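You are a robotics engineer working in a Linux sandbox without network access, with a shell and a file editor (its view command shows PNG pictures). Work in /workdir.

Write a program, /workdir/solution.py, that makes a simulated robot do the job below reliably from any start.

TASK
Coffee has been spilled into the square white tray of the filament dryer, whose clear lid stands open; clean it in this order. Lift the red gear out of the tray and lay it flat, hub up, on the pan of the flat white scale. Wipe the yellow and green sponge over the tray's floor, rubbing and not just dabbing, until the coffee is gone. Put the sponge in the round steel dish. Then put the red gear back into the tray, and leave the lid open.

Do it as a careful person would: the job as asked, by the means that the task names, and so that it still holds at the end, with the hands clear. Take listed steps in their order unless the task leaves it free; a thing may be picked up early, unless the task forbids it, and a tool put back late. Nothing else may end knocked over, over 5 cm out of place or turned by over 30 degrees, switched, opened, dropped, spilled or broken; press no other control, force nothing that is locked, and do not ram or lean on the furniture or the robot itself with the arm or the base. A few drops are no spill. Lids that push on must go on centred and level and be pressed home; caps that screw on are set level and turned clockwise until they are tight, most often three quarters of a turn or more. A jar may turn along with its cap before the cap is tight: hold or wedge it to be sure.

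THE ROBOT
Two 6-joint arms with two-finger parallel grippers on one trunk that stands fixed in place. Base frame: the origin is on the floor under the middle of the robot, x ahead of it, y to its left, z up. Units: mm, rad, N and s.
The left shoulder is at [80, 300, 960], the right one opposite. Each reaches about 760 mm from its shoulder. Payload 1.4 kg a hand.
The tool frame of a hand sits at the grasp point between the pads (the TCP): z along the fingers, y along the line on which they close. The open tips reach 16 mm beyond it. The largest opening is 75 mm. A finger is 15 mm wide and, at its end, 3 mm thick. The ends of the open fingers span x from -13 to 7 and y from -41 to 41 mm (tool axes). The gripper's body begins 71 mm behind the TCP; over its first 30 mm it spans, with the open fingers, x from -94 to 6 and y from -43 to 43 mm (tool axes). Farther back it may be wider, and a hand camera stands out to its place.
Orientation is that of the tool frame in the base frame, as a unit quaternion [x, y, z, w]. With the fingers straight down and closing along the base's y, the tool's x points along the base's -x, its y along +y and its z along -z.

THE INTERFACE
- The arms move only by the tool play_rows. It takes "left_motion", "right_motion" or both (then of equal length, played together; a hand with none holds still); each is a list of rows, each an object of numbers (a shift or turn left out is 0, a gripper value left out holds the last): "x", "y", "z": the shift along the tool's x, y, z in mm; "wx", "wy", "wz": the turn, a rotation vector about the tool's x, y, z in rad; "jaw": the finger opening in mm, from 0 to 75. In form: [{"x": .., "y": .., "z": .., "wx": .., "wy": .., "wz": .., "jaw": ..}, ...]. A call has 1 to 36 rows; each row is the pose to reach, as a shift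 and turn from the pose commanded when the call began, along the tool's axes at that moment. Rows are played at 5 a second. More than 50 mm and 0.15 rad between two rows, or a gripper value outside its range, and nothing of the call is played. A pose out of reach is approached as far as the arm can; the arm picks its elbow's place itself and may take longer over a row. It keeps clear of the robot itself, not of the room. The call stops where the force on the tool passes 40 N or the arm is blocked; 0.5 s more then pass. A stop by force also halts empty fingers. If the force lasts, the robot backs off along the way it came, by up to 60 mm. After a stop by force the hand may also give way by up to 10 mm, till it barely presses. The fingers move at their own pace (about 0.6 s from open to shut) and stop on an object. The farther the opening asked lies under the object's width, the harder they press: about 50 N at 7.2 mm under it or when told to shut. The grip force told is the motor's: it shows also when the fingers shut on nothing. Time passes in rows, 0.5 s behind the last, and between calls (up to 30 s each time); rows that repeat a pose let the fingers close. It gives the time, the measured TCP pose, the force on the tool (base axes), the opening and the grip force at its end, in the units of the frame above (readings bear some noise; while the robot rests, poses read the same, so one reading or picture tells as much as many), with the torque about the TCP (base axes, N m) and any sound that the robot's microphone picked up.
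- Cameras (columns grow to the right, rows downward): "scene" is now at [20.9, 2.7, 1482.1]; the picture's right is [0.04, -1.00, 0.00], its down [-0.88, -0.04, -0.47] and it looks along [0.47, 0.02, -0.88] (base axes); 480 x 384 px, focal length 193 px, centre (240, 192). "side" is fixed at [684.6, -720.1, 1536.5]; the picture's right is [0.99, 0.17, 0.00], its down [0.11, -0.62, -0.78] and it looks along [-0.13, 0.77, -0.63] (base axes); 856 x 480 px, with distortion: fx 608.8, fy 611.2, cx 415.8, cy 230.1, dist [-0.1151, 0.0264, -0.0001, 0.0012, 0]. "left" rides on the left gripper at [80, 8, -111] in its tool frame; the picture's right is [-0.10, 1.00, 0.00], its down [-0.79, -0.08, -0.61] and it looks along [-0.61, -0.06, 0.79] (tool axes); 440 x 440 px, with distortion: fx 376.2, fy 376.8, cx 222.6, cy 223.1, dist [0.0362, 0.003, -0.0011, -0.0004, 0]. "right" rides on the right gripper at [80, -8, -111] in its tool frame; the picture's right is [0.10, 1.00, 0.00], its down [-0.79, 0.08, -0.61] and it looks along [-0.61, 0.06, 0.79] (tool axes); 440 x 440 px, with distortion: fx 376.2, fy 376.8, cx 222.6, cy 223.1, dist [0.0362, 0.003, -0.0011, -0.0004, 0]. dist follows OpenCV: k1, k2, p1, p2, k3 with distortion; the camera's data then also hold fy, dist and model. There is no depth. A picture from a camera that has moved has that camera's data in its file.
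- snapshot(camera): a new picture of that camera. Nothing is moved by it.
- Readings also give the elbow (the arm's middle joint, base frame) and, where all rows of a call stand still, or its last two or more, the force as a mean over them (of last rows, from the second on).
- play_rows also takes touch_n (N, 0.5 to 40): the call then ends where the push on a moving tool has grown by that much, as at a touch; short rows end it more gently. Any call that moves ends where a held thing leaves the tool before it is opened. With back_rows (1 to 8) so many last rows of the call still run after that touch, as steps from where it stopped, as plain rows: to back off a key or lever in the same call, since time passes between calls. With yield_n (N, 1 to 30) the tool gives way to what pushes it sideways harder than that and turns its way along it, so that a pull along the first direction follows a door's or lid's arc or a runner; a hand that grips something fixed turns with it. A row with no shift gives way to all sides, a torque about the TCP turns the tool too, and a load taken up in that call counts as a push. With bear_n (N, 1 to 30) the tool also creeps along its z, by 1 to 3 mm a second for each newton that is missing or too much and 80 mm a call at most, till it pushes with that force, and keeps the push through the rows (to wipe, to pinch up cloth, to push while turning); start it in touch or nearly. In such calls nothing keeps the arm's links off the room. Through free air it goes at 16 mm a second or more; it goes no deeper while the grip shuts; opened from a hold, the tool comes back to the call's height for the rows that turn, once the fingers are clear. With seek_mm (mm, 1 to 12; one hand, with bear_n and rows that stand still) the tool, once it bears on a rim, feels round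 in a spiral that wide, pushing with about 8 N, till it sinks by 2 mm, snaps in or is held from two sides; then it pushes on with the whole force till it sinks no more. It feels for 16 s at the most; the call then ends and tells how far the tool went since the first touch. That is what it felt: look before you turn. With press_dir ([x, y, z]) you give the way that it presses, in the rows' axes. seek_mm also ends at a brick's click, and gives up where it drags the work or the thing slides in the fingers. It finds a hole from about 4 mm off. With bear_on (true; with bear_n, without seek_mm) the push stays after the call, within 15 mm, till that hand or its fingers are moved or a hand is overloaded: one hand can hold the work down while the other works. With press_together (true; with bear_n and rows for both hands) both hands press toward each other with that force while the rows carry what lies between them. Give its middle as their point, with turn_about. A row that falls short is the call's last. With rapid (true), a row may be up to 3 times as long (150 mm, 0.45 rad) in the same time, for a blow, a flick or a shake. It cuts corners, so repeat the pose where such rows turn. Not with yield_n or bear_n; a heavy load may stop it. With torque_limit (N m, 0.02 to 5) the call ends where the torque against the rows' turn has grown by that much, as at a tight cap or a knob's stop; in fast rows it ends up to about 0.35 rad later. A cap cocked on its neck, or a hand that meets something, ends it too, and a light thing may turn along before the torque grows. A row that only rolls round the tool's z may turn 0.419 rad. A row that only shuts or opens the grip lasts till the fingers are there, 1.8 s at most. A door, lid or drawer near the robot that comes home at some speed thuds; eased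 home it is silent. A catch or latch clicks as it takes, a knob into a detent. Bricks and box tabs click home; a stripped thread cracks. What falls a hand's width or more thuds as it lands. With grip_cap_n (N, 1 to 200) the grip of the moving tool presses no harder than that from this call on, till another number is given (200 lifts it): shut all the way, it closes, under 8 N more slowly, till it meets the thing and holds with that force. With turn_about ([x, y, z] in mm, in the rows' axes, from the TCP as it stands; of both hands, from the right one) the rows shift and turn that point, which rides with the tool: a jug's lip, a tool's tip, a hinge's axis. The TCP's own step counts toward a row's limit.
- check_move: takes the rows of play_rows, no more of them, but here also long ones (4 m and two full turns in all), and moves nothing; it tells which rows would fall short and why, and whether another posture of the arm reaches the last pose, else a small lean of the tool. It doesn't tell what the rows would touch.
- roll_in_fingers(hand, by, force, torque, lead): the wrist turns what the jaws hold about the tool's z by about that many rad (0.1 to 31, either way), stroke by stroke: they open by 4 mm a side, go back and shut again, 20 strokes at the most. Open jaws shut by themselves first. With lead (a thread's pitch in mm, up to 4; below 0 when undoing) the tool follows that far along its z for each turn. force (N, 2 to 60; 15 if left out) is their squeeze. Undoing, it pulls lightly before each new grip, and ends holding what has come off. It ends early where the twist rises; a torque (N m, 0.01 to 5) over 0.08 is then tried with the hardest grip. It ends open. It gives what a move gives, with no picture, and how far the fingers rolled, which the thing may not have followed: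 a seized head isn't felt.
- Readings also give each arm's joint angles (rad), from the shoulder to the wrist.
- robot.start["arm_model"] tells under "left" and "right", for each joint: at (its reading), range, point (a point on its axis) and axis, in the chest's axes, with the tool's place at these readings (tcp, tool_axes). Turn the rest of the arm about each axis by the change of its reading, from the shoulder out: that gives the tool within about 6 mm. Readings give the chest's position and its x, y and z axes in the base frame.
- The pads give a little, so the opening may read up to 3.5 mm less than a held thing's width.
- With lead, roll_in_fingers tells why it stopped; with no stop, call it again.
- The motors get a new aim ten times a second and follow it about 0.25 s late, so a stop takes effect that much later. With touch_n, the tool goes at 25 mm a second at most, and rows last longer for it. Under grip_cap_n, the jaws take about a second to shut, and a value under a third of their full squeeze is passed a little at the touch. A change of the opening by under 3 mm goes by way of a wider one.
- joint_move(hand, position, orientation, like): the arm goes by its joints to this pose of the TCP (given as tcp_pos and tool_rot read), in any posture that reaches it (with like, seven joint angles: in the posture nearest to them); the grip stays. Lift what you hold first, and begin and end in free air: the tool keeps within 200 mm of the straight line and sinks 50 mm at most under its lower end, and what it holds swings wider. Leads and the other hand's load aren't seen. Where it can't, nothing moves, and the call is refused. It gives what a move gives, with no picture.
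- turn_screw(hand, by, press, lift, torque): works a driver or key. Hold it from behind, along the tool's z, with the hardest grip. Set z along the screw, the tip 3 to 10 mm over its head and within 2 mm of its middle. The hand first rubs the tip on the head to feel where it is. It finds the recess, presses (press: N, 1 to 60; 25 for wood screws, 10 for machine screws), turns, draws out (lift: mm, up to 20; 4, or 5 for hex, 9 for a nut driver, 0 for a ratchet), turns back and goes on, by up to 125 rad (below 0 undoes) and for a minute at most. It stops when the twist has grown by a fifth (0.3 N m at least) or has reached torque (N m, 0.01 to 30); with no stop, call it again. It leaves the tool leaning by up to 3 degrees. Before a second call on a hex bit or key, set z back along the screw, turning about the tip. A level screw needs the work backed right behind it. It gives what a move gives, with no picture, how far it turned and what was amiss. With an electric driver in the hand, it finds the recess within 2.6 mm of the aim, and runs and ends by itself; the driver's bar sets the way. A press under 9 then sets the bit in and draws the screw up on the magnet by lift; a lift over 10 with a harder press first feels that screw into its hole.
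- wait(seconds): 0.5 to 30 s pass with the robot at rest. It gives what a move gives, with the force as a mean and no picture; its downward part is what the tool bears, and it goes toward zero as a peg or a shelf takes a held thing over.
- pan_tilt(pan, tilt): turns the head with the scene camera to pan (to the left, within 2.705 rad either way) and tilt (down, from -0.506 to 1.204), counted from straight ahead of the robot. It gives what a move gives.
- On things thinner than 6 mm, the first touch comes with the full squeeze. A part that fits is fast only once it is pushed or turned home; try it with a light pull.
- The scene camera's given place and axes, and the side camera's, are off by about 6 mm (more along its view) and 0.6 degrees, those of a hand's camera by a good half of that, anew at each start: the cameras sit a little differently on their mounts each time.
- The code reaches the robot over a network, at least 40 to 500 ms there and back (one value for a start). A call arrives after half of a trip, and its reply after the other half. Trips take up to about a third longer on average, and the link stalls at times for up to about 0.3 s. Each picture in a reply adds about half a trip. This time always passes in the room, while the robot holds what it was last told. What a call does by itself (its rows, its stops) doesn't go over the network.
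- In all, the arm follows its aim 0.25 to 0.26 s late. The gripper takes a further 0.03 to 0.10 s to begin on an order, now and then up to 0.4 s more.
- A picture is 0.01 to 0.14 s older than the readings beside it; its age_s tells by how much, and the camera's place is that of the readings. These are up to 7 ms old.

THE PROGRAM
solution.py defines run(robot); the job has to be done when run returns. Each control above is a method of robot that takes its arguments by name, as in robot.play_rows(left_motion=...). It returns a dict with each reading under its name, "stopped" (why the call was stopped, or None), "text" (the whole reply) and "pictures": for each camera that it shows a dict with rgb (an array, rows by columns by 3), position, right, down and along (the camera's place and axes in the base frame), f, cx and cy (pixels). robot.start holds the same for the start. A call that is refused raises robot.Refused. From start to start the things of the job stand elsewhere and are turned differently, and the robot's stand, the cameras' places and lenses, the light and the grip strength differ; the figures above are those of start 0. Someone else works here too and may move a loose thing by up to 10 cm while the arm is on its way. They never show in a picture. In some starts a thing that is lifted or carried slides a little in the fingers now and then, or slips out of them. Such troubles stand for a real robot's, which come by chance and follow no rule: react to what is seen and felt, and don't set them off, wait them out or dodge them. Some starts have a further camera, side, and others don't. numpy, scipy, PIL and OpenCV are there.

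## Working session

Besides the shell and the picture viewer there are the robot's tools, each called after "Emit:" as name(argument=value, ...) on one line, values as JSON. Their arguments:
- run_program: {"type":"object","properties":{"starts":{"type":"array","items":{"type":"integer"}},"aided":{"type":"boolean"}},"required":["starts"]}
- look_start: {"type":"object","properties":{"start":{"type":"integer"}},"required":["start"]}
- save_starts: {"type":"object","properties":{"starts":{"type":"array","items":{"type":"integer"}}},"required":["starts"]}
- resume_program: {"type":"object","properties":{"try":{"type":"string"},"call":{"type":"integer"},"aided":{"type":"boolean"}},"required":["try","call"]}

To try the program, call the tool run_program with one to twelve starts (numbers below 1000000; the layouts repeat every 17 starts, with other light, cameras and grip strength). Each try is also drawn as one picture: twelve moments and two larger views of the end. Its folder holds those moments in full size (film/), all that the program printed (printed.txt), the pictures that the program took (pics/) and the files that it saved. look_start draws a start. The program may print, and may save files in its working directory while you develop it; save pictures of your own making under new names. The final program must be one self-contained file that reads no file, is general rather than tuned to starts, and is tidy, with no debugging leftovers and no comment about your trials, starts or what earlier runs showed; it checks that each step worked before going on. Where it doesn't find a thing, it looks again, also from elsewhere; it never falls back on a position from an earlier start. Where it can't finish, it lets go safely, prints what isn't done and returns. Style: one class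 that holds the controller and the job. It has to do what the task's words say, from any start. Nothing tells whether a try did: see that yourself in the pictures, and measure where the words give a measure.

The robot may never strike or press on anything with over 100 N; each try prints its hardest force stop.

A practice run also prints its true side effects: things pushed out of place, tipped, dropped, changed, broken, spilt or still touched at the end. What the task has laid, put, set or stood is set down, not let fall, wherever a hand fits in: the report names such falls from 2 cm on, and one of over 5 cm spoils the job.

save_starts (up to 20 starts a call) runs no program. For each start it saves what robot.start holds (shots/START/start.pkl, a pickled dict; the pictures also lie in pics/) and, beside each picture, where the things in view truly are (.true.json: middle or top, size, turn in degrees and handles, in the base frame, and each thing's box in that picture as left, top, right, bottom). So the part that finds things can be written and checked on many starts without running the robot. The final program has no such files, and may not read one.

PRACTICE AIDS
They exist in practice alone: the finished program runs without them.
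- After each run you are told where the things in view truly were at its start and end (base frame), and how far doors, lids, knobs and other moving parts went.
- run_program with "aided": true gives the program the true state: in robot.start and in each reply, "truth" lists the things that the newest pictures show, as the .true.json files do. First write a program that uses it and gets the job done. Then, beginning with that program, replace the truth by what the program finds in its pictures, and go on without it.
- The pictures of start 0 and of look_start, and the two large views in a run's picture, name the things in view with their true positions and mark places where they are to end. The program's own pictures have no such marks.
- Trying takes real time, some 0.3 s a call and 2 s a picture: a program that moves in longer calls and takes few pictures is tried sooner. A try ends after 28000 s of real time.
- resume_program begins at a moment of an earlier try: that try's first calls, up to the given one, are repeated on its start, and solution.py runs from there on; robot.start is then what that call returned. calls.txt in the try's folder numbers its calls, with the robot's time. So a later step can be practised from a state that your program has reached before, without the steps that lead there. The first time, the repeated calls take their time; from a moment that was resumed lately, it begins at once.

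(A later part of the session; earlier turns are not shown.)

```bash
cd /workdir; sed -n 1,420p src/main.py
```

```text
"""Clean spilt coffee out of the filament dryer's tray with two arms.

The left hand moves the gear, the right hand works the sponge. The head camera
lays out the bench; each hand then measures its own pose error on the tray and
steers by its own camera. Units: mm, N, and degrees for headings and tilts.
"""
from types import SimpleNamespace

import cv2
import numpy as np
from scipy.spatial.transform import Rotation

UP = np.array([0.0, 0.0, 1.0])

# Heights over the room's floor.
BENCH = 760.0
TRAY_FLOOR, TRAY_RIM = BENCH + 49.0, BENCH + 85.3
PAN = BENCH + 18.0
DISH_FLOOR, DISH_RIM = BENCH + 12.0, BENCH + 42.0

# Sizes of the things.
TRAY_INNER, TRAY_OUTER, SLOT_PITCH = 90.5, 94.2, 10.55
GEAR_RADIUS, GEAR_DISC, HUB_RADIUS, HUB_TOP = 29.4, 10.0, 8.0, 18.0
SPONGE = np.array([95.0, 63.3, 32.0])

# The robot. Joints, in rad: swing, lift, the elbow's bend, the wrist's pitch, yaw and roll.
SHOULDER = {"left": np.array([60.0, 300.0, 0.0]), "right": np.array([60.0, -300.0, 0.0])}
LINKS, WRIST_TO_TOOL = np.array([264.0, 252.2, 74.0]), np.array([43.7, 0.0, 166.4])
TOOL_ON_WRIST = np.array([[0.0, 0.0, 1.0], [0.0, 1.0, 0.0], [-1.0, 0.0, 0.0]])
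JOINT_LIMITS = np.array([[-2.5, -3.0, 0.4, -1.22, -1.48, -2.0], [2.5, 0.44, 2.7, 1.72, 1.48, 2.0]])
EASY_BEND = 0.55
FRICTION = np.array([3.4, 15.5, 7.5, 5.5, 6.0, 5.0]) / 1000
STIFFNESS = np.array([62.0, 80.0, 80.0, 10.0, 10.0, 10.0])
PARK = {"left": np.array([290.0, 320.0, 960.0]), "right": np.array([320.0, -340.0, 950.0])}
HEAD_POSES = ((0.0, 0.95), (-0.25, 0.85), (0.25, 1.05))
OPEN, HUB_JAW = 75.0, 36.0
HUB_GRIP, SPONGE_GRIP, WIPING_FORCE = 35.0, 11.0, 5.0
FINGERTIP = np.array([[5.0, 0.0, 16.0], [-3.0, 0.0, 16.0]])
# Points on the hand in the tool's axes; a finger's are counted from its pad.
FINGER = np.vstack([np.linspace([5, 2, 16], [6, 11, -35], 6),
                    np.linspace([6, 11, -35], [6, 24, -60], 4),
                    np.linspace([-3, 2, 16], [-45, 5, -35], 6),
                    np.linspace([-45, 5, -35], [-70, 24, -60], 4)])
BODY = np.array([[x, y, z] for x in (-94, -44, 6) for y in (-43, 0, 43) for z in (-71, -101, -140)]
                + [[x, y, z] for x in (30, 55, 77, 105) for y in (-22, 22) for z in (-107, -135)], float)
TRAVEL = TRAY_RIM + 45.0
ATTEMPTS = 7

STEP, LINE, END = 0, 1, 2


def turn(vector):
    return Rotation.from_rotvec(vector).as_matrix()


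def turn_of(matrix):
    return Rotation.from_matrix(matrix).as_rotvec()


def yawed(angle):
    return turn(np.radians(angle) * UP)


def ahead(angle):
    return yawed(angle)[:, 0]


def bearing(vector):
    return np.degrees(np.arctan2(vector[1], vector[0]))


def at_height(point, z):
    return np.array([point[0], point[1], z], float)


def apart(a, b):
    return np.linalg.norm(np.asarray(a)[..., :2] - np.asarray(b)[..., :2], axis=-1)


def arc(radius, z, angles):
    a = np.radians(angles)
    return np.c_[radius * np.cos(a), radius * np.sin(a), np.full(len(a), z)]


def ring(radius, z, count=72):
    return arc(radius, z, np.arange(count) * 360 / count)


def grid(half, step):
    line = np.arange(-half, half + step / 2, step)
    return np.stack(np.meshgrid(line, line), -1).reshape(-1, 2)


def patch(centre, half, step):
    return np.pad(grid(half, step) + centre[:2], ((0, 0), (0, 1)))


def posture(heading, tilt, bank=0.0):
    """Tool axes with the fingers down, leant out by tilt toward heading."""
    lean = Rotation.from_euler("ZXY", [heading, bank, -tilt], degrees=True)
    return lean.as_matrix() @ np.diag([-1.0, 1.0, -1.0])


class TrayCleaner:
    """The controller of both arms and the job."""

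    def __init__(self, robot):
        self.robot = robot
        self.state = robot.start
        self.offset = {hand: np.zeros(3) for hand in PARK}
        self.twist = {hand: np.eye(3) for hand in PARK}
        self.mount = {hand: np.zeros(3) for hand in PARK}
        self.backdrops = {hand: [] for hand in PARK}
        self.head = None
        self.held = {hand: None for hand in PARK}
        self.aim, self.drag, self.trim = {}, {}, {}
        self.take_aim()
        self.tray = self.tray_yaw = self.pan = self.pan_yaw = self.dish = None
        self.gear = self.home = self.sponge = None

    # ---------------------------------------------------------------- motion

    def call(self, name, **arguments):
        reply = getattr(self.robot, name)(**arguments)
        if "left_tcp_pos" in reply:
            self.state = reply
            if reply["stopped"]:
                self.take_aim()
        return reply

    def take_aim(self):
        """At the start and after a stop, both arms are commanded to where they are."""
        for hand in PARK:
            self.aim[hand], self.drag[hand], self.trim[hand] = self.reading(hand), np.zeros(6), np.zeros(3)

    def reading(self, hand):
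        return (np.array(self.state[hand + "_tcp_pos"], float),
                Rotation.from_quat(self.state[hand + "_tool_rot"]).as_matrix())

    def pose(self, hand):
        """Where the tool is: the reading plus the error measured on the tray."""
        place, axes = self.reading(hand)
        return place + self.offset[hand], axes @ self.twist[hand]

    def joints(self, hand, place, axes):
        """The joint angles that bring the tool to this pose."""
        axes = axes @ self.twist[hand].T
        wrist = (place - self.offset[hand] - axes @ WRIST_TO_TOOL
                 - SHOULDER[hand] - self.state["chest position"])
        local = yawed(-bearing(wrist)) @ axes @ TOOL_ON_WRIST.T
        dip = np.arctan2(-local[2, 0], local[0, 0])
        upper, fore, link = LINKS
        out, down = np.hypot(*wrist[:2]) - 20 - link * np.cos(dip), -wrist[2] - link * np.sin(dip)
        bend = np.arccos(np.clip((out ** 2 + down ** 2 - upper ** 2 - fore ** 2) / (2 * upper * fore), -1, 1))
        lift = np.arctan2(down, out) - np.arctan2(fore * np.sin(bend), upper + fore * np.cos(bend))
        return np.array([np.radians(bearing(wrist)), lift, bend, dip - lift - bend,
                         np.arcsin(local[1, 0]), np.arctan2(-local[1, 2], local[1, 1])])

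    def reading_at(self, hand, joints):
        """The pose that the tool reads at these joint angles."""
        swing, dips = turn(joints[0] * UP), np.cumsum(joints[1:4])
        axes = swing @ Rotation.from_euler("YZX", [dips[2], *joints[4:]]).as_matrix() @ TOOL_ON_WRIST
        wrist = swing @ [20 + LINKS @ np.cos(dips), 0, -LINKS @ np.sin(dips)]
        return SHOULDER[hand] + self.state["chest position"] + wrist + axes @ WRIST_TO_TOOL, axes

    def give(self, hand, joints, force):
        """How far the soft joints give where the tool pushes with this force."""
        levers = np.array([self.reading_at(hand, joints + step)[0] for step in np.eye(6) / 1000])
        return (levers - self.reading_at(hand, joints)[0]) @ force / STIFFNESS

    def ease(self, hand, place, axes):
        """The elbow's bend in this pose, or 0 where the arm can't take it."""
        joints = self.joints(hand, place, axes)
        return joints[2] * np.all((JOINT_LIMITS[0] < joints) & (joints < JOINT_LIMITS[1]))

    def leant(self, hand, place, axes, bend=0.0):
        """These axes, leant outward by as much as it takes to reach the place with this bend."""
        hinge = ahead(bearing(place - SHOULDER[hand]) - 90)
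        leans = (turn(angle * hinge) @ axes for angle in np.arange(0, 0.6, 0.01))
        return next((lean for lean in leans if self.ease(hand, place, lean) > bend), axes)

    def least_tilt(self, hand, places, heading, start=0):
        """The most upright lean from start on with which all places are reached with ease."""
        return next((tilt for tilt in range(start, 72)
                     if min(self.ease(hand, p, posture(heading, tilt)) for p in places) > EASY_BEND), 72)

    def clearance(self, place, axes, jaw):
        """The least gap between the hand and the dryer, its lid, the dish or the bench."""
        finger = FINGER + [0, jaw / 2, 0]
        points = np.vstack([finger, finger * [1, -1, 1], BODY]) @ axes.T + place
        x, y = self.in_tray(points)[:, :2].T
        z = points[:, 2]
        outside = np.hypot(np.maximum(abs(x) - TRAY_OUTER, 0), np.maximum(abs(y) - TRAY_OUTER, 0))
        inside = np.maximum(TRAY_INNER - np.maximum(abs(x), abs(y)), 0)
        walls = np.hypot(outside + inside, np.maximum(z - TRAY_RIM, 0))
        lid = np.hypot(np.maximum(98 + 0.27 * np.maximum(z - TRAY_RIM, 0) - y, 0),
                       np.maximum(abs(x) - TRAY_OUTER, 0))
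        dish = np.hypot(np.maximum(abs(apart(points, self.dish) - 71) - 4, 0), np.maximum(z - DISH_RIM, 0))
        return min(walls.min(), lid.min(), dish.min(), z[-len(BODY):].min() - BENCH)

    def best_pose(self, hand, options, jaw):
        """Of (cost, place, axes, ...) the cheapest that is in reach with room for the hand."""
        best, least = None, np.inf
        for option in sorted(options, key=lambda option: option[0]):
            cost, place, axes = option[:3]
            if cost >= least:
                break
            bend = self.ease(hand, place, axes)
            if bend:
                gap = self.clearance(place, axes, jaw)
                cost += 3 * max(9 - gap, 0) + 40 * max(EASY_BEND - bend, 0)
                if gap > 2 and cost < least:
                    best, least = option, cost
        return best

    def send(self, hand, aims, jaw):
        """Command these poses in turn. False if the call was stopped."""
        origin, frame = self.aim[hand]
        rows, last = [], np.zeros(6)
        for place, axes in aims:
            change = np.r_[(place - origin) @ frame, turn_of(frame.T @ axes)] - last
            count = int(max(np.linalg.norm(change[:3]) / 48, np.linalg.norm(change[3:]) / 0.14)) + 1
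            rows += [last + change * (k + 1) / count for k in range(count)]
            last = rows[-1]
        rows = [dict(zip(("x", "y", "z", "wx", "wy", "wz"), map(float, row))) for row in rows]
        if jaw is not None:
            rows[0]["jaw"] = float(jaw)
        self.aim[hand] = aims[-1]
        return not self.call("play_rows", **{hand + "_motion": rows})["stopped"]

    def play(self, hand, place, axes, jaw=None, step=35.0, push=None):
        """Go straight to a pose, leading each joint by its friction and by what the tool is to push."""
        origin, frame = self.pose(hand)
        shift, spin = place - origin, turn_of(axes @ frame.T)
        count = int(max(np.linalg.norm(shift) / step, np.linalg.norm(spin) / 0.13)) + 1

        def joints_at(share):
            point = origin + share * shift + self.trim[hand]
            return self.joints(hand, point, self.leant(hand, point, turn(share * spin) @ frame))

        joints, aims = joints_at(0), []
        for share in np.r_[0.3, np.arange(1, count) + 0.05, count - 0.25, count] / count:
            before, joints = joints, joints_at(share)
            self.drag[hand] = np.clip(self.drag[hand] + 12 * (joints - before), -FRICTION, FRICTION)
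            lead = self.drag[hand] + (0 if push is None else self.give(hand, joints, push))
            aims.append(self.reading_at(hand, joints + lead))
        return self.send(hand, aims + aims[-1:], jaw)

    def move(self, hand, place, axes, within=(8, 8, 8), tries=4, **options):
        """Go through free air till a pose is met within (ahead, aside, up). False if held back."""
        level, axes = yawed(bearing(axes[:, 1]) - 90), self.leant(hand, place, axes, EASY_BEND - 0.05)
        for _ in range(tries):
            if not self.play(hand, place, axes, **options):
                return False
            miss = place - self.pose(hand)[0]
            if np.linalg.norm(miss) > 20:
                return False
            self.trim[hand] = np.clip(self.trim[hand] + 0.6 * miss, -8, 8)
            if np.all(np.abs(miss @ level) < within):
                break
        return True

    def touch_down(self, hand, place, axes, depths):
        """Aim deeper and deeper under this pose till the tool stops following."""
        for depth in depths:
            if not self.play(hand, place - depth * UP, axes, step=8):
                return False
            if self.pose(hand)[0][2] - place[2] + depth > 6:
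                break
        return True

    def grip(self, hand, jaw, **options):
        self.call("play_rows", **{hand + "_motion": [{"jaw": float(jaw)}] * 3}, **options)
        return self.state[hand + "_opening"]

    def rise(self, hand, height, axes=None):
        place, now = self.pose(hand)
        return place[2] > height - 6 or self.move(
            hand, at_height(place, height), now if axes is None else axes, within=(15, 15, 7), step=20)

    def park(self, hand):
        for _ in range(3):
            if np.linalg.norm(self.reading(hand)[0] - PARK[hand]) > 30 and self.rise(hand, TRAVEL):
                self.move(hand, PARK[hand] + self.offset[hand], posture(0, 0), within=(17, 17, 17), step=45)

    # --------------------------------------------------------------- cameras

    def look(self, camera):
        picture = self.call("snapshot", camera=camera)["pictures"][camera]
        axes = turn(turn_of(np.array([picture[k] for k in ("right", "down", "along")]).T))
        place = np.array(picture["position"], float)
        if camera in PARK:
            tcp, tool = self.reading(camera)
            error = tool @ self.twist[camera] @ tool.T
            place = tcp + self.offset[camera] + error @ (place + axes @ self.mount[camera] - tcp)
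            axes = error @ axes
        rgb = np.asarray(picture["rgb"], np.float32)
        hsv = cv2.cvtColor(cv2.GaussianBlur(rgb, (0, 0), 0.6) / 255, cv2.COLOR_RGB2HSV)
        log = np.log(rgb + 10)
        return SimpleNamespace(
            camera=camera, place=place, axes=axes,
            focal=np.array([picture["f"], picture.get("fy", picture["f"])], float),
            centre=np.array([picture["cx"], picture["cy"]], float) - 0.5,
            dist=np.array(picture.get("dist", np.zeros(5)), float),
            hue=hsv[..., 0], saturation=hsv[..., 1], value=hsv[..., 2],
            light=log[..., :2].mean(2), warmth=log[..., 0] - log[..., 2], yellow=log[..., 1] - log[..., 2])

    def overview(self, number=0):
        """A picture from the head, in one of its poses."""
        if self.head != number:
            self.call("pan_tilt", pan=HEAD_POSES[number][0], tilt=HEAD_POSES[number][1])
            self.call("wait", seconds=0.5)
            self.head = number
        return self.look("scene")

    @staticmethod
    def project(view, points):
        local = (points - view.place) @ view.axes
        depth = np.maximum(local[..., 2], 1.0)
        x, y = local[..., 0] / depth, local[..., 1] / depth
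        k1, k2, p1, p2 = view.dist[:4]
        r2 = np.minimum(x * x + y * y, 2.0)
        gain = 1 + k1 * r2 + k2 * r2 * r2
        bent = np.stack([x * gain + 2 * p1 * x * y + p2 * (r2 + 2 * x * x),
                         y * gain + p1 * (r2 + 2 * y * y) + 2 * p2 * x * y], -1)
        return bent * view.focal + view.centre

    @staticmethod
    def sights(view, pixels):
        """Lines of sight in the camera's axes, at unit depth."""
        bent = (np.array(pixels, float).reshape(-1, 1, 2) - view.centre) / view.focal
        flat = cv2.undistortPoints(bent, np.eye(3), view.dist)[:, 0]
        return np.c_[flat, np.ones(len(flat))]

    def on_level(self, view, pixels, z):
        rays = self.sights(view, pixels) @ view.axes.T
        return view.place + rays * ((z - view.place[2]) / np.minimum(rays[:, 2:], -0.01))

    @staticmethod
    def sample(image, pixels):
        flat = np.asarray(pixels, np.float32).reshape(-1, 2)
        table = np.pad(flat, ((0, -len(flat) % 1024), (0, 0))).reshape(-1, 1024, 2)
        values = cv2.remap(image, table, None, cv2.INTER_LINEAR, borderMode=cv2.BORDER_REPLICATE)
        return values.reshape(-1, *image.shape[2:])[:len(flat)].reshape(
            *np.shape(pixels)[:-1], *image.shape[2:])

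    @staticmethod
    def coloured(view, low, high, saturation):
        return (((view.hue - low) % 360 < high - low) & (view.saturation > saturation)
                & (view.value > 0.08))

    def red(self, view):
        return self.coloured(view, -25, 14, 0.45)

    def spongy(self, view):
        return self.coloured(view, 41, 81, 0.36) | self.coloured(view, 80, 168, 0.24)

    @staticmethod
    def blobs(mask, least):
        count, labels, stats, _ = cv2.connectedComponentsWithStats(mask.astype(np.uint8))
        return [labels == k for k in range(1, count) if stats[k, cv2.CC_STAT_AREA] >= least]

    def unhidden(self, view):
        """1 where a hand camera's picture isn't taken up by the dark gripper."""
        dark = (view.value < 0.45 * np.percentile(view.value, 92)) & (view.saturation < 0.35)
        dark = (dark & ~self.spongy(view)).astype(np.uint8)
        dark = cv2.morphologyEx(dark, cv2.MORPH_OPEN, np.ones((7, 7), np.uint8))
        dark[[0, -1]] = dark[:, [0, -1]] = 1
        return 1 - cv2.dilate(dark, np.ones((7, 7), np.uint8)).astype(np.float32)

    # ---------------------------------------------- the bench, from the head

    def contrast(self, view, image, pairs, centres, yaw, level, seen=None):
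        """For each centre, how well the pairs' first points outshine their second."""
        pixels = self.project(view, (pairs @ yawed(yaw).T)[:, None] + centres[:, None])
        bright, dark = self.sample(image, pixels)
        weight = np.ones(bright.shape) if seen is None else self.sample(seen, pixels).min(0)
        return ((weight * np.tanh((bright - dark) / level)).sum(1)
                / np.maximum(weight.sum(1), 0.7 * weight.shape[1]))

    def match_box(self, view, half, top, centres, yaws):
        """Centre, yaw and score of a white box's outline against the bluish bench."""
        def pairs(yaw, gap):
            sides = []
            for k in range(4):
                edge = np.c_[np.full(8, half[k % 2]), np.linspace(-0.85, 0.85, 8) * half[1 - k % 2]]
                far = ahead(yaw + 90 * k) @ (centres.mean(0) - view.place) > 0
                edge = np.c_[edge, np.full(8, top if far else BENCH + 8)] @ yawed(90 * k).T
                sides.append([edge - gap * ahead(90 * k), edge + gap * ahead(90 * k)])
            return np.concatenate(sides, 1)

        stages = ((cv2.GaussianBlur(view.warmth, (0, 0), 1.2), 11, 0.04), (view.warmth, 4, 0.08))
        for image, gap, level in stages:
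            scores = np.array([self.contrast(view, image, pairs(yaw, gap), centres, yaw, level)
                               for yaw in yaws])
            row, column = np.unravel_index(scores.argmax(), scores.shape)
            centre, yaw = centres[column], yaws[row]
            centres, yaws = patch(centre, 16, 2), yaw + np.arange(-8, 8.5, 1.0)
        return centre, yaw, scores.max()

    def spots(self, view, mask, level, height, area, radius):
        """Where things of this colour, middle height and size in the picture lie on a level within reach."""
        found = []
        for blob in self.blobs(mask, 8):
            points = self.on_level(view, np.argwhere(blob)[:, ::-1], level + height)
            middle = points.mean(0)
            sight = middle - view.place
            pixel = (sight @ view.axes[:, 2]) ** 3 / view.focal.prod() / abs(sight[2])
            in_reach = min(apart(middle, base) for base in SHOULDER.values()) < 790 and middle[0] > 150
            if 0.45 < len(points) * pixel / area < 1.9 and apart(points, middle).max() < radius and in_reach:
                found.append(at_height(middle, level))
        return found

    def spot_gears(self, view, level):
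        return self.spots(view, self.red(view), level, 7, np.pi * GEAR_RADIUS ** 2, 1.7 * GEAR_RADIUS)

    def spot_sponges(self, view, level):
        length, width, height = SPONGE
        return self.spots(view, self.spongy(view), level, height / 2, 1.1 * length * width, length)
```

```bash
cd /workdir; sed -n 420,790p src/main.py
```

```text
    def spot_tray(self, view):
        """The tray around the gear, with its y axis toward the bluish lid."""
        fits = [self.match_box(view, (95, 95), TRAY_RIM, patch(gear, 90, 10), np.arange(0, 90, 10))
                for gear in self.spot_gears(view, TRAY_FLOOR)]
        centre, yaw, score = max(fits, key=lambda fit: fit[2], default=(None, 0, 0))
        if score < 0.45:
            return None
        lid = np.array([[x, 98 + 0.27 * z, TRAY_RIM + z] for x in (-60, 0, 60) for z in (50, 140)])

        def warmth(angle):
            return np.median(self.sample(view.warmth, self.project(view, lid @ yawed(angle).T + centre)))

        return at_height(centre, TRAY_FLOOR), min(yaw + np.arange(-180, 180, 90), key=warmth)

    def beside_tray(self, half, step):
        centres = patch(self.tray, half, step)
        return centres[(np.abs(self.in_tray(centres))[:, :2].max(1) > 155) & (centres[:, 0] > 200)]

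    def spot_pan(self, view):
        """The middle of the scale's pan, and the heading from the display to it."""
        centre, yaw, score = self.match_box(view, (85, 110), PAN, self.beside_tray(380, 12),
                                            np.arange(0, 180, 12))
        if score < 0.38:
            return None
        strip = np.array([[y, x, PAN] for x in range(-64, 65, 4) for y in range(-96, -67, 4)])

        def likelihood(angle):
            if self.pan_yaw is not None:
                return ahead(angle) @ ahead(self.pan_yaw)
            return self.sample(view.light, self.project(view, strip @ yawed(angle).T + centre)).std()

        heading = max(yaw + 90, yaw - 90, key=likelihood)
        return at_height(centre + 18 * ahead(heading), PAN), heading

    def spot_dish(self, view):
        """The dish: an even grey floor inside a dark wall with a bright far rim."""
        def pairs(gap):
            floor, side, far = (np.r_[a:b:10, -a:-b:-10] for a, b in ((25, 176), (45, 116), (5, 26)))
            return np.array([np.vstack([arc(58 - s * gap, DISH_FLOOR, floor),
                                        arc(72 + s * gap, DISH_RIM, side),
                                        arc(58 + s * 10, DISH_RIM, far)]) for s in (1, -1)])

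        seen = np.ones_like(view.light)
        dryer = np.vstack([arc(139, z, self.tray_yaw + np.arange(45, 360, 90)) for z in (BENCH, TRAY_RIM)])
        corners = self.project(view, dryer + at_height(self.tray, 0)).round().astype(np.int32)
        cv2.fillConvexPoly(seen, cv2.convexHull(corners), 0)
        image = view.light - 1.5 * view.warmth
        centres = self.beside_tray(420, 6)
        centres = centres[apart(centres, SHOULDER["right"]) < 850]
        soft = cv2.GaussianBlur(image, (0, 0), 0.8)
        scores = np.max([self.contrast(view, soft, pairs(8), centres, yaw, 0.15, seen)
                         for yaw in (-25, -10)], 0)
        inside = np.vstack([ring(radius, DISH_FLOOR, 12) for radius in (12, 28, 44)])
        floor = self.sample(view.light, self.project(view, inside + centres[:, None]))
        around = ring(160, BENCH, 40) + at_height(self.tray, 0)
        bench = np.median(self.sample(view.light, self.project(view, around)))
        grey = np.median(floor, 1)
        scores -= 3 * np.maximum(np.abs(floor - grey[:, None]).mean(1) - 0.065, 0)
        scores -= 1.5 * np.maximum(np.abs(grey - bench + 0.28) - 0.14, 0)
        if scores.max() < 0.38:
            return None
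        best = centres[scores.argmax()]
        centres = patch(best, 12, 1.5)
        fine = self.contrast(view, image, pairs(5), centres, bearing(best - view.place), 0.3, seen)
        return at_height(centres[fine.argmax()], DISH_FLOOR)

    def find(self, name, spot):
        """Look from each pose of the head till spot finds the thing."""
        for number in range(len(HEAD_POSES)):
            found = spot(self.overview(number))
            if found is not None:
                return found
        raise RuntimeError(f"the {name} is not to be seen")

    def in_tray(self, points):
        return (points - self.tray) @ yawed(self.tray_yaw)

    def from_tray(self, x, y, z=0.0):
        return self.tray + yawed(self.tray_yaw) @ [x, y, z]

    def in_sight(self, view, points):
        """Which points are not hidden by the walls of the tray that they lie in."""
        over = points + (view.place - points) * (TRAY_RIM - points[:, 2:]) / (view.place[2] - points[:, 2:])
        inside, clear = (np.abs(self.in_tray(p))[:, :2].max(1) < TRAY_INNER - 3 for p in (points, over))
        return ~inside | (clear & (view.place[2] > TRAY_RIM))

    # ------------------------------------------ measuring with a hand camera

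    def calibrate_mount(self, view):
        """Find how the camera sits on the hand, from where the open fingertips show against all backdrops."""
        hand = view.camera
        self.backdrops[hand].append(cv2.GaussianBlur(view.light, (0, 0), 0.8))
        image = np.mean(self.backdrops[hand], 0)
        tcp, tool = self.pose(hand)
        outline = np.vstack([np.linspace([6.5, 2.25, 15], [6.5, 6.3, -8], 10),
                             np.linspace([-4.9, 0, 14], [-23, 0, -8], 10), [[6.5, 1.7, 13.7]] * 4])
        outline[:, 1] += self.state[hand + "_opening"] / 2
        outward = np.repeat([[0, 1, 0], [0, -1, 0], [1, 0, 1]], [10, 10, 4], 0)
        points, outward = (np.vstack([part, part * [1, -1, 1]]) @ tool.T for part in (outline, outward))
        points += tcp
        normal = self.project(view, points + outward) - self.project(view, points)
        normal *= 2 / np.linalg.norm(normal, axis=1, keepdims=True)
        mount = np.zeros(3)
        for half, step, deep in ((9, 0.5, np.arange(-13.5, 14, 1.5)), (0.6, 0.15, np.arange(-1.5, 1.6, 0.5))):
            trials = mount + np.array([[x, y, z] for x, y in grid(half, step) for z in deep])
            pixels = self.project(view, points - ((trials - self.mount[hand]) @ view.axes.T)[:, None])
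            rise = self.sample(image, pixels + normal) - self.sample(image, pixels - normal)
            mount = trials[np.argmax(np.tanh(rise / 1.2).mean(1) - 0.0003 * (trials ** 2).sum(1))]
        view.place = view.place + view.axes @ (mount - self.mount[hand])
        self.mount[hand] = mount

    @staticmethod
    def tray_edges(eye):
        """The tray's edges that an eye sees: rows of point, direction and kind."""
        def line(a, b, spacing, kind):
            length = np.linalg.norm(np.subtract(b, a))
            points = np.linspace(a, b, int(length / spacing))
            return np.c_[points, np.tile(np.r_[np.subtract(b, a) / length, kind], (len(points), 1))]

        rim = TRAY_RIM - TRAY_FLOOR
        rows = []
        for x in (np.arange(14) - 6.5) * SLOT_PITCH:
            rows += [line([x, -59, 0], [x, 59, 0], 13, LINE),
                     [[x, 70 * end, 0, 0, end, 0, END] for end in (-1, 1, -1, 1)]]
        floor = np.vstack(rows)
        over = floor[:, :3] + (eye - floor[:, :3]) * rim / eye[2]
        rows = [floor[np.abs(over[:, :2]).max(1) < TRAY_INNER - 2]]
        for side in map(yawed, (0, 90, 180, 270)):
            rows.append(line(side @ [TRAY_INNER, 79, rim], side @ [TRAY_INNER, -79, rim], 5.8, STEP))
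            if eye @ side[:, 0] < TRAY_OUTER:
                rows.append(line(side @ [TRAY_OUTER, -79, rim], side @ [TRAY_OUTER, 79, rim], 5.8, STEP))
        return np.vstack(rows)

    def place_edges(self, view, axes, origin):
        """The tray's edges for this pose: points, pixels, normals, and which are lines."""
        edges = self.tray_edges((view.place - origin) @ axes)
        points = edges[:, :3] @ axes.T + origin
        pixels = self.project(view, points)
        along = self.project(view, points + edges[:, 3:6] @ axes.T) - pixels
        along /= np.linalg.norm(along, axis=1, keepdims=True) + 1e-9
        normals = np.where(edges[:, 6:] == END, along, along[:, ::-1] * [1, -1])
        return points, pixels, normals, edges[:, 6] == LINE

    @staticmethod
    def edge_maps(view, free, sigma):
        soft = cv2.GaussianBlur(view.light, (0, 0), sigma)
        gy, gx = np.gradient(soft)
        curve = [cv2.Sobel(soft, -1, 2, 0, ksize=1), 2 * np.gradient(gx, axis=0),
                 cv2.Sobel(soft, -1, 0, 2, ksize=1)]
        return np.dstack([gx, gy]) * sigma * free[..., None], np.dstack(curve) * sigma ** 2 * free[..., None]

    def edge_strength(self, maps, pixels, normals, lines):
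        nx, ny = normals.T
        step = np.einsum("nkc,nc->nk", self.sample(maps[0], pixels), normals)
        ridge = np.einsum("nkc,nc->nk", self.sample(maps[1], pixels), np.c_[nx * nx, nx * ny, ny * ny])
        return np.where(lines[:, None], ridge, step) / 0.02

    def snap_tray(self, view, maps, free, axes, origin, spans):
        """Draw a pose of the tray onto the picture's edges: (merit, share hit, axes, origin)."""
        level, pivot = yawed(self.tray_yaw), self.pose(view.camera)[0]
        spread = np.repeat([0.05, 12.0], 3)
        for span in spans:
            placed = self.place_edges(view, axes, origin)
            shown = self.sample(free, placed[1]) > 0.9
            if shown.sum() < 60:
                return -1e3, 0.0, axes, origin
            points, pixels, normals, lines = (part[shown] for part in placed)
            steps = np.linspace(-span, span, min(4 * span, 30) + 1)
            strength = self.edge_strength(maps, pixels[:, None] + steps[:, None] * normals[:, None],
                                          normals, lines)
            before, middle, after = strength[:, :-2], strength[:, 1:-1], strength[:, 2:]
            peaks = ((middle >= before) & (middle > after)) * np.tanh(middle / 3)
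            best = (peaks * np.exp(-(steps[1:-1] / span) ** 2)).argmax(1)
            peak, a, b, c = (m[np.arange(len(best)), best] for m in (peaks, before, middle, after))
            weight = (peak > 0.11) * np.tanh(b / 1.5)
            miss = steps[best + 1] + (steps[1] - steps[0]) / 2 * np.clip(
                (a - c) / np.minimum(a - 2 * b + c, -1e-9), -1, 1)
            slope = ((self.project(view, points + 0.1 * np.eye(3)[:, None]) - pixels) * normals).sum(2).T * 10
            about = origin + axes @ level.T @ (pivot - self.tray)
            jacobian = np.c_[np.cross(points - about, slope), slope]
            pull = np.r_[turn_of(level @ axes.T), pivot - about]
            change = np.zeros(6)
            for _ in range(4):
                left = (miss - jacobian @ change) / max(1, span / 2)
                trust = weight / (1 + left ** 2) ** 2 / max(1, span / 4) ** 2
                change = np.linalg.solve(jacobian.T * trust @ jacobian + np.diag(spread ** -2),
                                         jacobian.T @ (trust * miss) + pull / spread ** 2)
            axes = turn(change[:3]) @ axes
            origin = about + change[3:] + turn(change[:3]) @ (origin - about)
        hit = weight * np.exp(-((miss - jacobian @ change) / 1.2) ** 2)
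        return (hit - 0.3).sum() - 0.5 * np.sum((pull / spread) ** 2), hit.mean(), axes, origin

    def fit_tray(self, view):
        """The pose in which a hand camera sees the tray: (share of edges hit, axes, origin)."""
        free = self.unhidden(view)
        coarse, fine = self.edge_maps(view, free, 2.2), self.edge_maps(view, free, 1.3)
        shifts, sight = grid(84, 3), self.tray - view.place
        starts = [(yawed(self.tray_yaw), self.tray)]
        for roll, farther in grid(0.06, 0.06):
            axes = turn(roll * sight / np.linalg.norm(sight)) @ yawed(self.tray_yaw)
            origin = self.tray + farther * sight
            _, pixels, normals, lines = (part[::2] for part in self.place_edges(view, axes, origin))
            strength = np.tanh(self.edge_strength(coarse, pixels[:, None] + shifts, normals, lines) / 2)
            score = np.maximum(strength[~lines], 0).sum(0) + 0.5 * np.abs(strength[lines]).sum(0)
            table = score.reshape(int(np.sqrt(len(score))), -1).astype(np.float32)
            peaks = np.flatnonzero(table >= cv2.dilate(table, np.ones((3, 3), np.uint8)))
            for shift in shifts[peaks[np.argsort(-score[peaks])[:4]]]:
                depth = (origin - view.place) @ view.axes[:, 2]
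                starts.append((axes, origin + view.axes[:, :2] @ (shift * depth / view.focal)))
        fits = []
        for _ in range(3):
            fits += [self.snap_tray(view, fine, free, *start, (16, 16, 12, 8, 5, 3, 2)) for start in starts]
            axes, origin = max(fits, key=lambda fit: fit[0])[2:]
            starts = [(axes, origin + SLOT_PITCH * axes @ ahead(a)) for a in (0, 90, 180, 270)]
        return self.snap_tray(view, fine, free, axes, origin, (3, 2, 2))[1:]

    def register(self, hand, heading, aim):
        """Measure on the tray by how much the hand's readings are off."""
        for back, height in ((80, 135), (105, 150), (60, 120), (90, 170)):
            place = at_height(aim - back * ahead(heading), TRAY_FLOOR + height)
            tilt = self.least_tilt(hand, [place], heading, 5)
            self.move(hand, place, posture(heading, tilt), within=(15, 15, 15), jaw=OPEN, step=45)
            view = self.look(hand)
            self.calibrate_mount(view)
            share, axes, origin = self.fit_tray(view)
            if share > 0.58:
                tcp, tool = self.pose(hand)
                error = yawed(self.tray_yaw) @ axes.T
                self.offset[hand] += self.tray + error @ (tcp - origin) - tcp
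                self.twist[hand] = self.reading(hand)[1].T @ error @ tool
                view.place = self.tray + error @ (view.place - origin)
                view.axes = error @ view.axes
                return view
        raise RuntimeError(f"the {hand} hand's camera does not make out the tray")

    def fit_outline(self, view, blob, shape, axes, origin, spread):
        """Fit a convex shape to a blob's outline: (axes, origin, share of the outline met)."""
        contours = cv2.findContours(blob.astype(np.uint8), cv2.RETR_EXTERNAL, cv2.CHAIN_APPROX_NONE)[0]
        contour = max(contours, key=len)[:, 0]
        ways = ring(view.focal[0], 0)[:, :2].T
        extent = self.sights(view, contour)[:, :2] @ ways
        column, row = contour[extent.argmax(0)].T
        points = shape @ axes.T + origin
        outermost = points[(self.project(view, points) @ ways).argmax(0)]
        shown = (self.unhidden(view)[row, column] > 0.5) & self.in_sight(view, outermost)
        if shown.sum() < 20:
            return axes, origin, 0.0
        extent, ways = extent.max(0)[shown] + 0.4, ways[:, shown]
        spread, change = np.array(spread, float), np.zeros(6)

        def miss(x):
            local = (shape @ (turn(x[:3]) @ axes).T + origin + x[3:] - view.place) @ view.axes
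            return (local[:, :2] / local[:, 2:] @ ways).max(0) - extent

        for soft in (40, 30, 20, 12, 8, 5, 3, 2, 1.5, 1.2, 1.2):
            now = miss(change)
            jacobian = np.stack([(miss(change + e) - now) / e.sum()
                                 for e in np.diag(np.repeat([1e-4, 0.02], 3))], 1)
            trust = 1 / (1 + (now / np.where(now > 0, soft, 3 * soft)) ** 2) ** 2
            change -= np.linalg.solve(jacobian.T * trust @ jacobian + np.diag(spread ** -2),
                                      jacobian.T @ (trust * now) + change / spread ** 2)
        return turn(change[:3]) @ axes, origin + change[3:], (np.abs(miss(change)) < 2).sum() / 72

    def measure(self, view, mask, shape, guesses, spread):
        """The best of the guessed (axes, origin), refined: (axes, origin, share met), or None."""
        fits = []
        for axes, origin in guesses:
            middle = origin + axes @ shape.mean(0)
            outline = cv2.convexHull(self.project(view, shape @ axes.T + origin).astype(np.float32))
            for blob in self.blobs(mask, np.clip(0.12 * cv2.contourArea(outline), 150, 2400)):
                shift = self.on_level(view, np.argwhere(blob)[:, ::-1].mean(0), middle[2])[0] - middle
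                if np.linalg.norm(shift) < 160:
                    starts = [origin, origin + shift] if np.linalg.norm(shift) > 12 else [origin]
                    fits += [self.fit_outline(view, blob, shape, axes, start, spread) for start in starts]
        return max((fit for fit in fits if fit[2] > 0.25), key=lambda fit: fit[2], default=None)

    def measure_gear(self, view, origin):
        shape = np.vstack([ring(GEAR_RADIUS, 0), ring(GEAR_RADIUS, GEAR_DISC), ring(HUB_RADIUS, HUB_TOP, 24)])
        return self.measure(view, self.red(view), shape, [(np.eye(3), origin)], [0.01, 0.01, 0.01, 30, 30, 4])

    def measure_sponge(self, view, guesses, lean=0.012, height=3.0):
        shape = np.vstack([ring(8, 0, 24) + (SPONGE / 2 - [8, 8, 0]) * [i, j, k]
                           for i in (-1, 1) for j in (-1, 1) for k in (-1, 1)])
        return self.measure(view, self.spongy(view), shape, guesses, [lean, lean, 0.4, 30, 30, height])

    def coffee(self, view):
        """The points between the floor's dark slots that are tinted brown, in the tray's axes."""
        lands = np.array([[k * SLOT_PITCH + x, y, 0] for k in range(-7, 8) for x in (-1.5, 1.5)
                          for y in range(-78, 79, 2)])
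        points = lands @ yawed(self.tray_yaw).T + self.tray
        pixels = self.project(view, points)
        shown = self.in_sight(view, points) & (self.sample(self.unhidden(view), pixels) > 0.9)
        tint = self.sample(cv2.GaussianBlur(view.yellow, (0, 0), 1.2), pixels)
        return lands[shown & (tint > np.median(tint[shown]) + 0.085)]

    # ------------------------------------------------------- handling things

    def level_at(self, point):
        """The height of what a thing lies on at this place."""
        if np.abs(self.in_tray(point)[:2]).max() < TRAY_OUTER:
            return TRAY_FLOOR
        if np.all(np.abs((point - self.pan) @ yawed(self.pan_yaw) + [18, 0, 0])[:2] < (110, 85)):
            return PAN
        return DISH_FLOOR if apart(point, self.dish) < 65 else BENCH

    def nearest(self, name, spots, near):
        """Find a thing from the head: the nearest of its spots that fits the level it is seen on."""
        def best(view):
            found = [spot for level in (TRAY_FLOOR, PAN, DISH_FLOOR, BENCH) for spot in spots(view, level)
                     if apart(spot, near) < 300]
            return min(found, default=None,
                       key=lambda spot: apart(spot, near) + 5 * abs(self.level_at(spot) - spot[2]))

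        return self.find(name, best)

    def holds(self, hand):
        """Whether the hand still has what it took: the gear's hub or the squeezed sponge."""
        least, most = (9, 21) if hand == "left" else (15, 66)
        return self.held[hand] is not None and least < self.state[hand + "_opening"] < most

    def take_hold(self, hand, foot, upright, force):
        """Close the fingers on a thing, and note how its foot and its upright axis sit in them."""
        self.grip(hand, 0, grip_cap_n=force)
        place, axes = self.pose(hand)
        self.held[hand] = SimpleNamespace(place=place, axes=axes, foot=(foot - place) @ axes,
                                          tilt=int(np.degrees(np.arccos(-axes[:, 2] @ upright))))
        return self.holds(hand)

    def carry(self, hand, place, axes):
        """Take what is held, clear of the tray's rim, to over this pose."""
        height = TRAY_RIM + (22 if hand == "left" else 32) - (axes @ self.held[hand].foot)[2]
        over = at_height(place, height)
        if apart(over, self.pose(hand)[0]) < 10:
            return self.rise(hand, height, axes) and self.holds(hand)
        return (self.rise(hand, height) and self.holds(hand)
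                and self.move(hand, over, axes, step=30) and self.holds(hand))

    def set_down(self, hand, place, axes, depths):
        """Lower what is held till it rests. False if it is lost, or meets something too early."""
        return (self.move(hand, place + 16 * UP, axes, within=(4, 4, 8), step=18) and self.holds(hand)
                and self.touch_down(hand, place, axes, depths) and self.holds(hand)
                and self.pose(hand)[0][2] < place[2] + 20)

    def let_go(self, hand):
        """Stop pressing, open the fingers, and take the hand out of the head's sight."""
        jaw = HUB_JAW if hand == "left" else OPEN
        if self.held[hand] is not None:
            self.play(hand, *self.pose(hand))
            self.held[hand] = None
        self.grip(hand, jaw)
        self.park(hand)

    def handle(self, hand, take, action):
        """Do something with a thing in the hand, picking it up anew whenever it gets lost."""
        for _ in range(ATTEMPTS):
            if (self.holds(hand) or take()) and action():
                return
            if not self.holds(hand):
                self.let_go(hand)
        raise RuntimeError(f"the {hand} hand did not manage its step")

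    # -------------------------------------------------------------- the gear

    def find_gear(self):
        self.gear = self.nearest("gear", self.spot_gears, self.gear)

    @staticmethod
    def over_hub(gear, axes):
        """The tool's place with the hub between its fingertips, and these on the disc."""
        return at_height(gear - axes @ [-1.0, 0.0, 7.0], gear[2] + GEAR_DISC - (FINGERTIP @ axes[2]).min())
```

```bash
cd /workdir; sed -n 790,1140p src/main.py
```

```text
        return at_height(gear - axes @ [-1.0, 0.0, 7.0], gear[2] + GEAR_DISC - (FINGERTIP @ axes[2]).min())

    def gear_posture(self, goal):
        """A posture that suits both the gear's place and its goal; a bent elbow steers more finely."""
        options = []
        for swing in range(-45, 61, 15):
            for tilt in range(12, 54, 2):
                for bank in (0, 8):
                    axes = posture(self.tray_yaw + swing, tilt, bank)
                    places = [self.over_hub(point, axes) for point in (self.gear, goal)]
                    bend = min(self.ease("left", place, axes) for place in places)
                    cost = tilt + 2 * max(tilt - 38, 0) + abs(swing) / 3 + bank + 60 * max(0.85 - bend, 0)
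                    if bend:
                        options.append((cost, places[0], axes))
        best = self.best_pose("left", options, HUB_JAW)
        if best is None:
            raise RuntimeError("the gear lies where the hand can't get at it")
        return best[2]

    def take_gear(self, goal):
        """Pinch the gear's hub, steering by the hand's camera. False if that didn't work."""
        self.find_gear()
        hand, axes, planned = "left", self.gear_posture(goal), self.gear
        level = yawed(bearing(axes[:, 1]) - 90)
        if not (self.rise(hand, TRAVEL)
                and self.move(hand, at_height(self.gear - 10 * level[:, 0], TRAVEL), axes, jaw=HUB_JAW)):
            return False
        heights = [22, 9]
        for _ in range(7):
            view = self.look(hand)
            seen = self.measure_gear(view, self.gear)
            if seen is not None:
                self.gear = seen[1]
            elif self.in_sight(view, ring(GEAR_RADIUS, GEAR_DISC) + self.gear).mean() > 0.6:
                return False
            if apart(self.gear, planned) > 20:
                return False
            place = self.over_hub(self.gear, axes)
            tool = self.pose(hand)[0]
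            miss = np.abs((tool - place) @ level)
            if heights or miss[0] > 3 or miss[1] > 6:
                above = place + (heights.pop(0) if heights else 7) * UP
                if tool[2] > TRAY_RIM + 25 and self.gear[2] < TRAY_FLOOR - 15:
                    self.move(hand, at_height(above, TRAY_RIM + 15), axes)
                if not self.move(hand, above, axes, within=(2, 4, 4), step=15):
                    return False
            elif miss[2] < 3:
                return self.take_hold(hand, self.gear, UP, HUB_GRIP)
            elif not self.play(hand, place - 2 * UP, axes, step=8):
                return False
        return False

    def lay_gear(self, goal):
        """Set the held gear down at the place that goal() tells, and see that it lies there."""
        hand, held = "left", self.held["left"]
        for _ in range(3):
            self.gear = goal()
            place = self.gear - held.axes @ held.foot
            if not self.carry(hand, place, held.axes):
                return False
            if apart(goal(), self.gear) < 10:
                break
        if not self.set_down(hand, place, held.axes, (8, 16, 24)):
            return False
        self.let_go(hand)
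        self.find_gear()
        return apart(self.gear, goal()) < 35

    def put_gear(self, goal):
        self.handle("left", lambda: self.take_gear(goal()), lambda: self.lay_gear(goal))

    def on_pan(self):
        """The pan's middle, as the head sees it now."""
        pan = self.spot_pan(self.overview())
        if pan is not None and 10 < apart(pan[0], self.pan) < 140:
            self.pan, self.pan_yaw = pan
        return self.pan

    # ------------------------------------------------------------ the sponge

    def find_sponge(self):
        self.sponge = self.nearest("sponge", self.spot_sponges, self.sponge)

    def size_up_sponge(self):
        """Look at the whole sponge from above: its axes and middle, flat, on its side or leaning."""
        hand, radial = "right", bearing(self.sponge - SHOULDER["right"])
        guesses = [(yawed(yaw) @ turn([roll, 0, 0]), self.sponge + size / 2 * UP)
                   for roll, size in ((0, SPONGE[2]), (np.pi / 2, SPONGE[1])) for yaw in range(0, 180, 45)]
        best, merit = None, 0.35
        for heading in (radial, radial + 35, radial - 35):
            near = at_height(self.sponge - 90 * ahead(heading), TRAVEL)
            axes = posture(heading, self.least_tilt(hand, [near], heading, 10))
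            place = guesses[0][1] - axes @ [-32, 0, 157]
            place[2] = max(place[2], TRAVEL)
            if merit > 0.6 or not self.move(hand, place, axes, within=(15, 15, 15), jaw=OPEN):
                break
            view = self.look(hand)
            for lean, height, doubt in ((0.012, 3, 0.0), (0.4, 15, 0.15)):
                seen = self.measure_sponge(view, guesses, lean, height)
                if seen is not None and seen[2] - doubt > merit:
                    best, merit = seen[:2], seen[2] - doubt
        return best

    @staticmethod
    def upright(axes, end):
        """The sponge's axes with x toward one end and z up, and its height along that z."""
        k = 1 + np.abs(axes[2, 1:]).argmax()
        x, z = end * axes[:, 0], np.sign(axes[2, k]) * axes[:, k]
        return np.c_[x, np.cross(z, x), z], SPONGE[k]

    def on_sponge(self, axes, middle, end, tilt, back):
        """The tool's pose with the fingers astride the sponge, so far behind its middle."""
        frame, height = self.upright(axes, end)
        return middle + frame @ [-back, 0, height / 2 - 9], frame @ posture(0, tilt)

    def wiping_tilt(self, back):
        heading = self.tray_yaw + 85
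        places = [self.tray - back * ahead(heading) + 25 * side * ahead(heading + 90) + 23 * UP
                  for side in (-1, 1)]
        return self.least_tilt("right", places, heading)

    def sponge_grasp(self, axes, middle):
        """The end to point at, the tilt and the grip point that also suit the tray and the dish."""
        radial = bearing(self.dish - SHOULDER["right"])
        far = self.least_tilt("right", [at_height(self.dish - 18 * ahead(radial), DISH_RIM)], radial)
        back = np.interp(far, (50, 68), (8, 22))
        wanted = min(max(self.wiping_tilt(back), far - 6), 46)
        options = []
        for end in (1, -1):
            swing = abs((bearing(end * axes[:, 0]) - radial + 180) % 360 - 180)
            options += [(abs(tilt - wanted) + abs(back - grip) / 2 + swing / 10,
                         *self.on_sponge(axes, middle, end, tilt, grip), (end, tilt, grip))
                        for tilt in range(0, 64) for grip in (back, 0, -20, 30) if swing < 125]
        best = self.best_pose("right", options, OPEN)
        if best is None:
            raise RuntimeError("the sponge lies where the hand can't get at it")
        return best[3]

    def take_sponge(self):
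        """Pinch the sponge between its long sides, steering by the hand's camera."""
        hand = "right"
        self.find_sponge()
        planned = seen = self.rise(hand, TRAVEL) and self.size_up_sponge()
        if not planned:
            return False
        grasp = self.sponge_grasp(*planned)
        place, axes = self.on_sponge(*planned, *grasp)
        if not self.move(hand, at_height(place - 20 * axes[:, 2], TRAVEL + 15), axes, within=(15, 15, 15)):
            return False
        for look, height in enumerate((50, 28, 28, 28, 28)):
            if not self.move(hand, place + height * UP, axes, within=(6, 1.5, 4), step=18):
                return False
            seen = self.measure_sponge(self.look(hand), [seen[:2]])
            if seen is None or apart(seen[1], planned[1]) > 25 or seen[0][:, 0] @ planned[0][:, 0] < 0.94:
                return False
            place, axes = self.on_sponge(*seen[:2], *grasp)
            if look and abs((self.pose(hand)[0] - place - height * UP) @ axes[:, 1]) < 2:
                break
        for height, within in ((12, (6, 2, 5)), (0, (6, 3, 2.5))):
            free = self.move(hand, place + height * UP, axes, within=within, tries=3, step=12)
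            if not free or self.pose(hand)[0][2] > place[2] + height + 7:
                return False
        frame, height = self.upright(seen[0], 1)
        return self.take_hold(hand, seen[1] - height / 2 * frame[:, 2], frame[:, 2], SPONGE_GRIP)

    @staticmethod
    def strokes(stain):
        """Places for the sponge's middle in the tray: to and fro along x, in lanes that cover the stain."""
        (x0, y0), (x1, y1) = stain[:, :2].min(0), stain[:, :2].max(0)
        x, y = np.clip([(x0 + x1) / 2, (y0 + y1) / 2], [-32, -24], [32, 24])
        left, right = np.clip([min(x0 + 4, x - 22), max(x1 - 4, x + 22)], -54, 54)
        near, far = np.clip([min(y0 + 16, y - 10), max(y1 - 16, y + 10)], -34, 34)
        return [(side, lane) for lane in np.linspace(far, near, int((far - near) / 17) + 2)
                for side in (left, right)]

    def rub(self, stain):
        """Press the sponge on the tray's floor and rub it to and fro over the stain."""
        hand, held, heading = "right", self.held["right"], self.tray_yaw + 85
        back, _, down = posture(0, held.tilt) @ held.foot
        axes = posture(heading, max(held.tilt, self.wiping_tilt(back)))
        middle, jaw = self.from_tray(0, 0, -down) - back * ahead(heading), self.state[hand + "_opening"]

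        def with_room(aim):
            cuts = sorted(grid(9, 3) + 9, key=np.linalg.norm)
            ways = (middle + self.from_tray(*(aim - np.sign(aim) * cut)) - self.tray for cut in cuts)
            return next((p for p in ways if self.clearance(p, axes, jaw) > 3), middle)

        places = [with_room(aim) for aim in self.strokes(stain)]
        place = (np.mean(places, 0) + middle) / 2
        self.sponge = self.tray
        if not (self.carry(hand, place, axes) and self.move(hand, place + 14 * UP, axes, step=18)):
            return False
        if not self.play(hand, place, axes, step=6, push=-WIPING_FORCE / 2 * UP):
            return False
        for goal in places + places[-2::-1] + [place]:
            way = at_height(goal - self.pose(hand)[0], 0)
            push = WIPING_FORCE * (0.4 * way / max(np.linalg.norm(way), 10) - UP)
            if not (self.holds(hand) and self.play(hand, goal, axes, step=22, push=push)):
                return False
        return self.play(hand, place + 20 * UP, axes, step=10) and self.holds(hand)

    def inspect_tray(self):
        """The coffee that the left hand's camera sees on the tray's floor."""
        stain = self.coffee(self.register("left", self.tray_yaw, self.tray))
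        self.park("left")
        return stain

    def wipe(self):
        stain = self.coffee(self.register("right", self.tray_yaw + 90, self.from_tray(0, -20)))
        self.park("right")
        if not len(stain):
            stain = patch(np.zeros(2), 50, 50)
        for _ in range(5):
            self.handle("right", self.take_sponge,
                        lambda: self.rub(stain) and self.carry("right", *self.dish_pose()))
            stain = self.inspect_tray()
            if len(stain) < 3:
                return
        raise RuntimeError("coffee is left in the tray")

    def dish_pose(self):
        """The pose that holds the sponge lowest and most central in the dish."""
        held, radial = self.held["right"], bearing(self.dish - SHOULDER["right"])
        options = []
        for swing in range(-40, 41, 8):
            for tilt in range(held.tilt - 4, 74, 2):
                axes = posture(radial + swing, tilt)
                lowest = BENCH + 7 - (BODY @ axes[2]).min()
                for short in (0, 5, 10, 15, 20, 25):
                    place = self.dish - axes @ held.foot - short * ahead(radial)
                    gap = max(lowest - place[2], SPONGE[0] / 2 * np.sin(np.radians(tilt - held.tilt)) - 6, 0)
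                    cost = gap + short + 0.3 * abs(tilt - held.tilt) + 0.1 * abs(swing)
                    options.append((cost, place + gap * UP, axes))
        best = self.best_pose("right", options, OPEN)
        if best is None:
            raise RuntimeError("the dish stands out of reach")
        return best[1:3]

    def dish_has_moved(self):
        """Lift the held sponge out of the head's line of sight, and look for the dish anew."""
        self.rise("right", TRAVEL + 70)
        dish = self.spot_dish(self.overview())
        if dish is None or not 12 < apart(dish, self.dish) < 140:
            return False
        self.dish = dish
        return True

    def lay_sponge(self):
        """Set the held sponge down in the dish, and see that it lies there."""
        hand = "right"
        self.sponge = self.dish
        place, axes = self.dish_pose()
        if not self.carry(hand, place, axes):
            return False
        dish = self.spot_dish(self.overview())
        if (dish is None or apart(dish, self.dish) > 28) and self.dish_has_moved():
            return False
        room = place[2] + (BODY @ axes[2]).min() - BENCH
        if not self.set_down(hand, place, axes, (0, min(room - 5, 9))):
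            if self.holds(hand):
                self.dish_has_moved()
            return False
        self.let_go(hand)
        self.find_sponge()
        return apart(self.sponge, self.dish) < 38

    def put_sponge(self):
        self.handle("right", self.take_sponge, self.lay_sponge)

    # --------------------------------------------------------------- the job

    def survey(self):
        for hand in PARK:
            self.grip(hand, OPEN)
            self.calibrate_mount(self.look(hand))
            self.park(hand)
            self.calibrate_mount(self.look(hand))
        self.tray, self.tray_yaw = self.find("tray", self.spot_tray)
        self.pan, self.pan_yaw = self.find("scale", self.spot_pan)
        self.dish = self.find("dish", self.spot_dish)
        self.gear, self.sponge = self.tray, (self.tray + self.dish) / 2
        self.find_gear()
        self.find_sponge()
        self.home = (self.gear + self.tray) / 2
        self.register("left", self.tray_yaw, self.home)
        self.park("left")

    def review(self):
        """See that the sponge still lies in the dish and the gear in the tray, or put them back."""
        self.find_sponge()
        if apart(self.sponge, self.dish) > 48:
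            self.put_sponge()
        self.find_gear()
        if self.level_at(self.gear) != TRAY_FLOOR:
            self.put_gear(lambda: self.home)

    def give_up(self):
        """Set down what the hands hold where they took it, and clear them away."""
        for hand in PARK:
            held = self.held[hand]
            for _ in range(3):
                try:
                    if self.holds(hand) and self.carry(hand, held.place, held.axes):
                        rests = self.set_down(hand, held.place, held.axes, (0, 8))
                    else:
                        rests = False
                    if rests or not self.holds(hand):
                        self.let_go(hand)
                        break
                except self.robot.Refused:
                    continue
            else:
                print(f"The {hand} hand could not be freed and cleared away.")

    def job(self):
        steps = {"look over the bench": self.survey,
                 "lay the gear on the scale": lambda: self.put_gear(self.on_pan),
                 "wipe the tray clean": self.wipe,
                 "put the sponge in the dish": self.put_sponge,
                 "put the gear back into the tray": lambda: self.put_gear(lambda: self.home),
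                 "check the result": self.review}
        for number, step in enumerate(steps.values()):
            try:
                step()
            except (RuntimeError, self.robot.Refused) as trouble:
                self.give_up()
                print(f"Stopped: {trouble}. Not done: {'; '.join(list(steps)[number:])}.")
                return
        print("All steps are done.")


def run(robot):
    TrayCleaner(robot).job()
```

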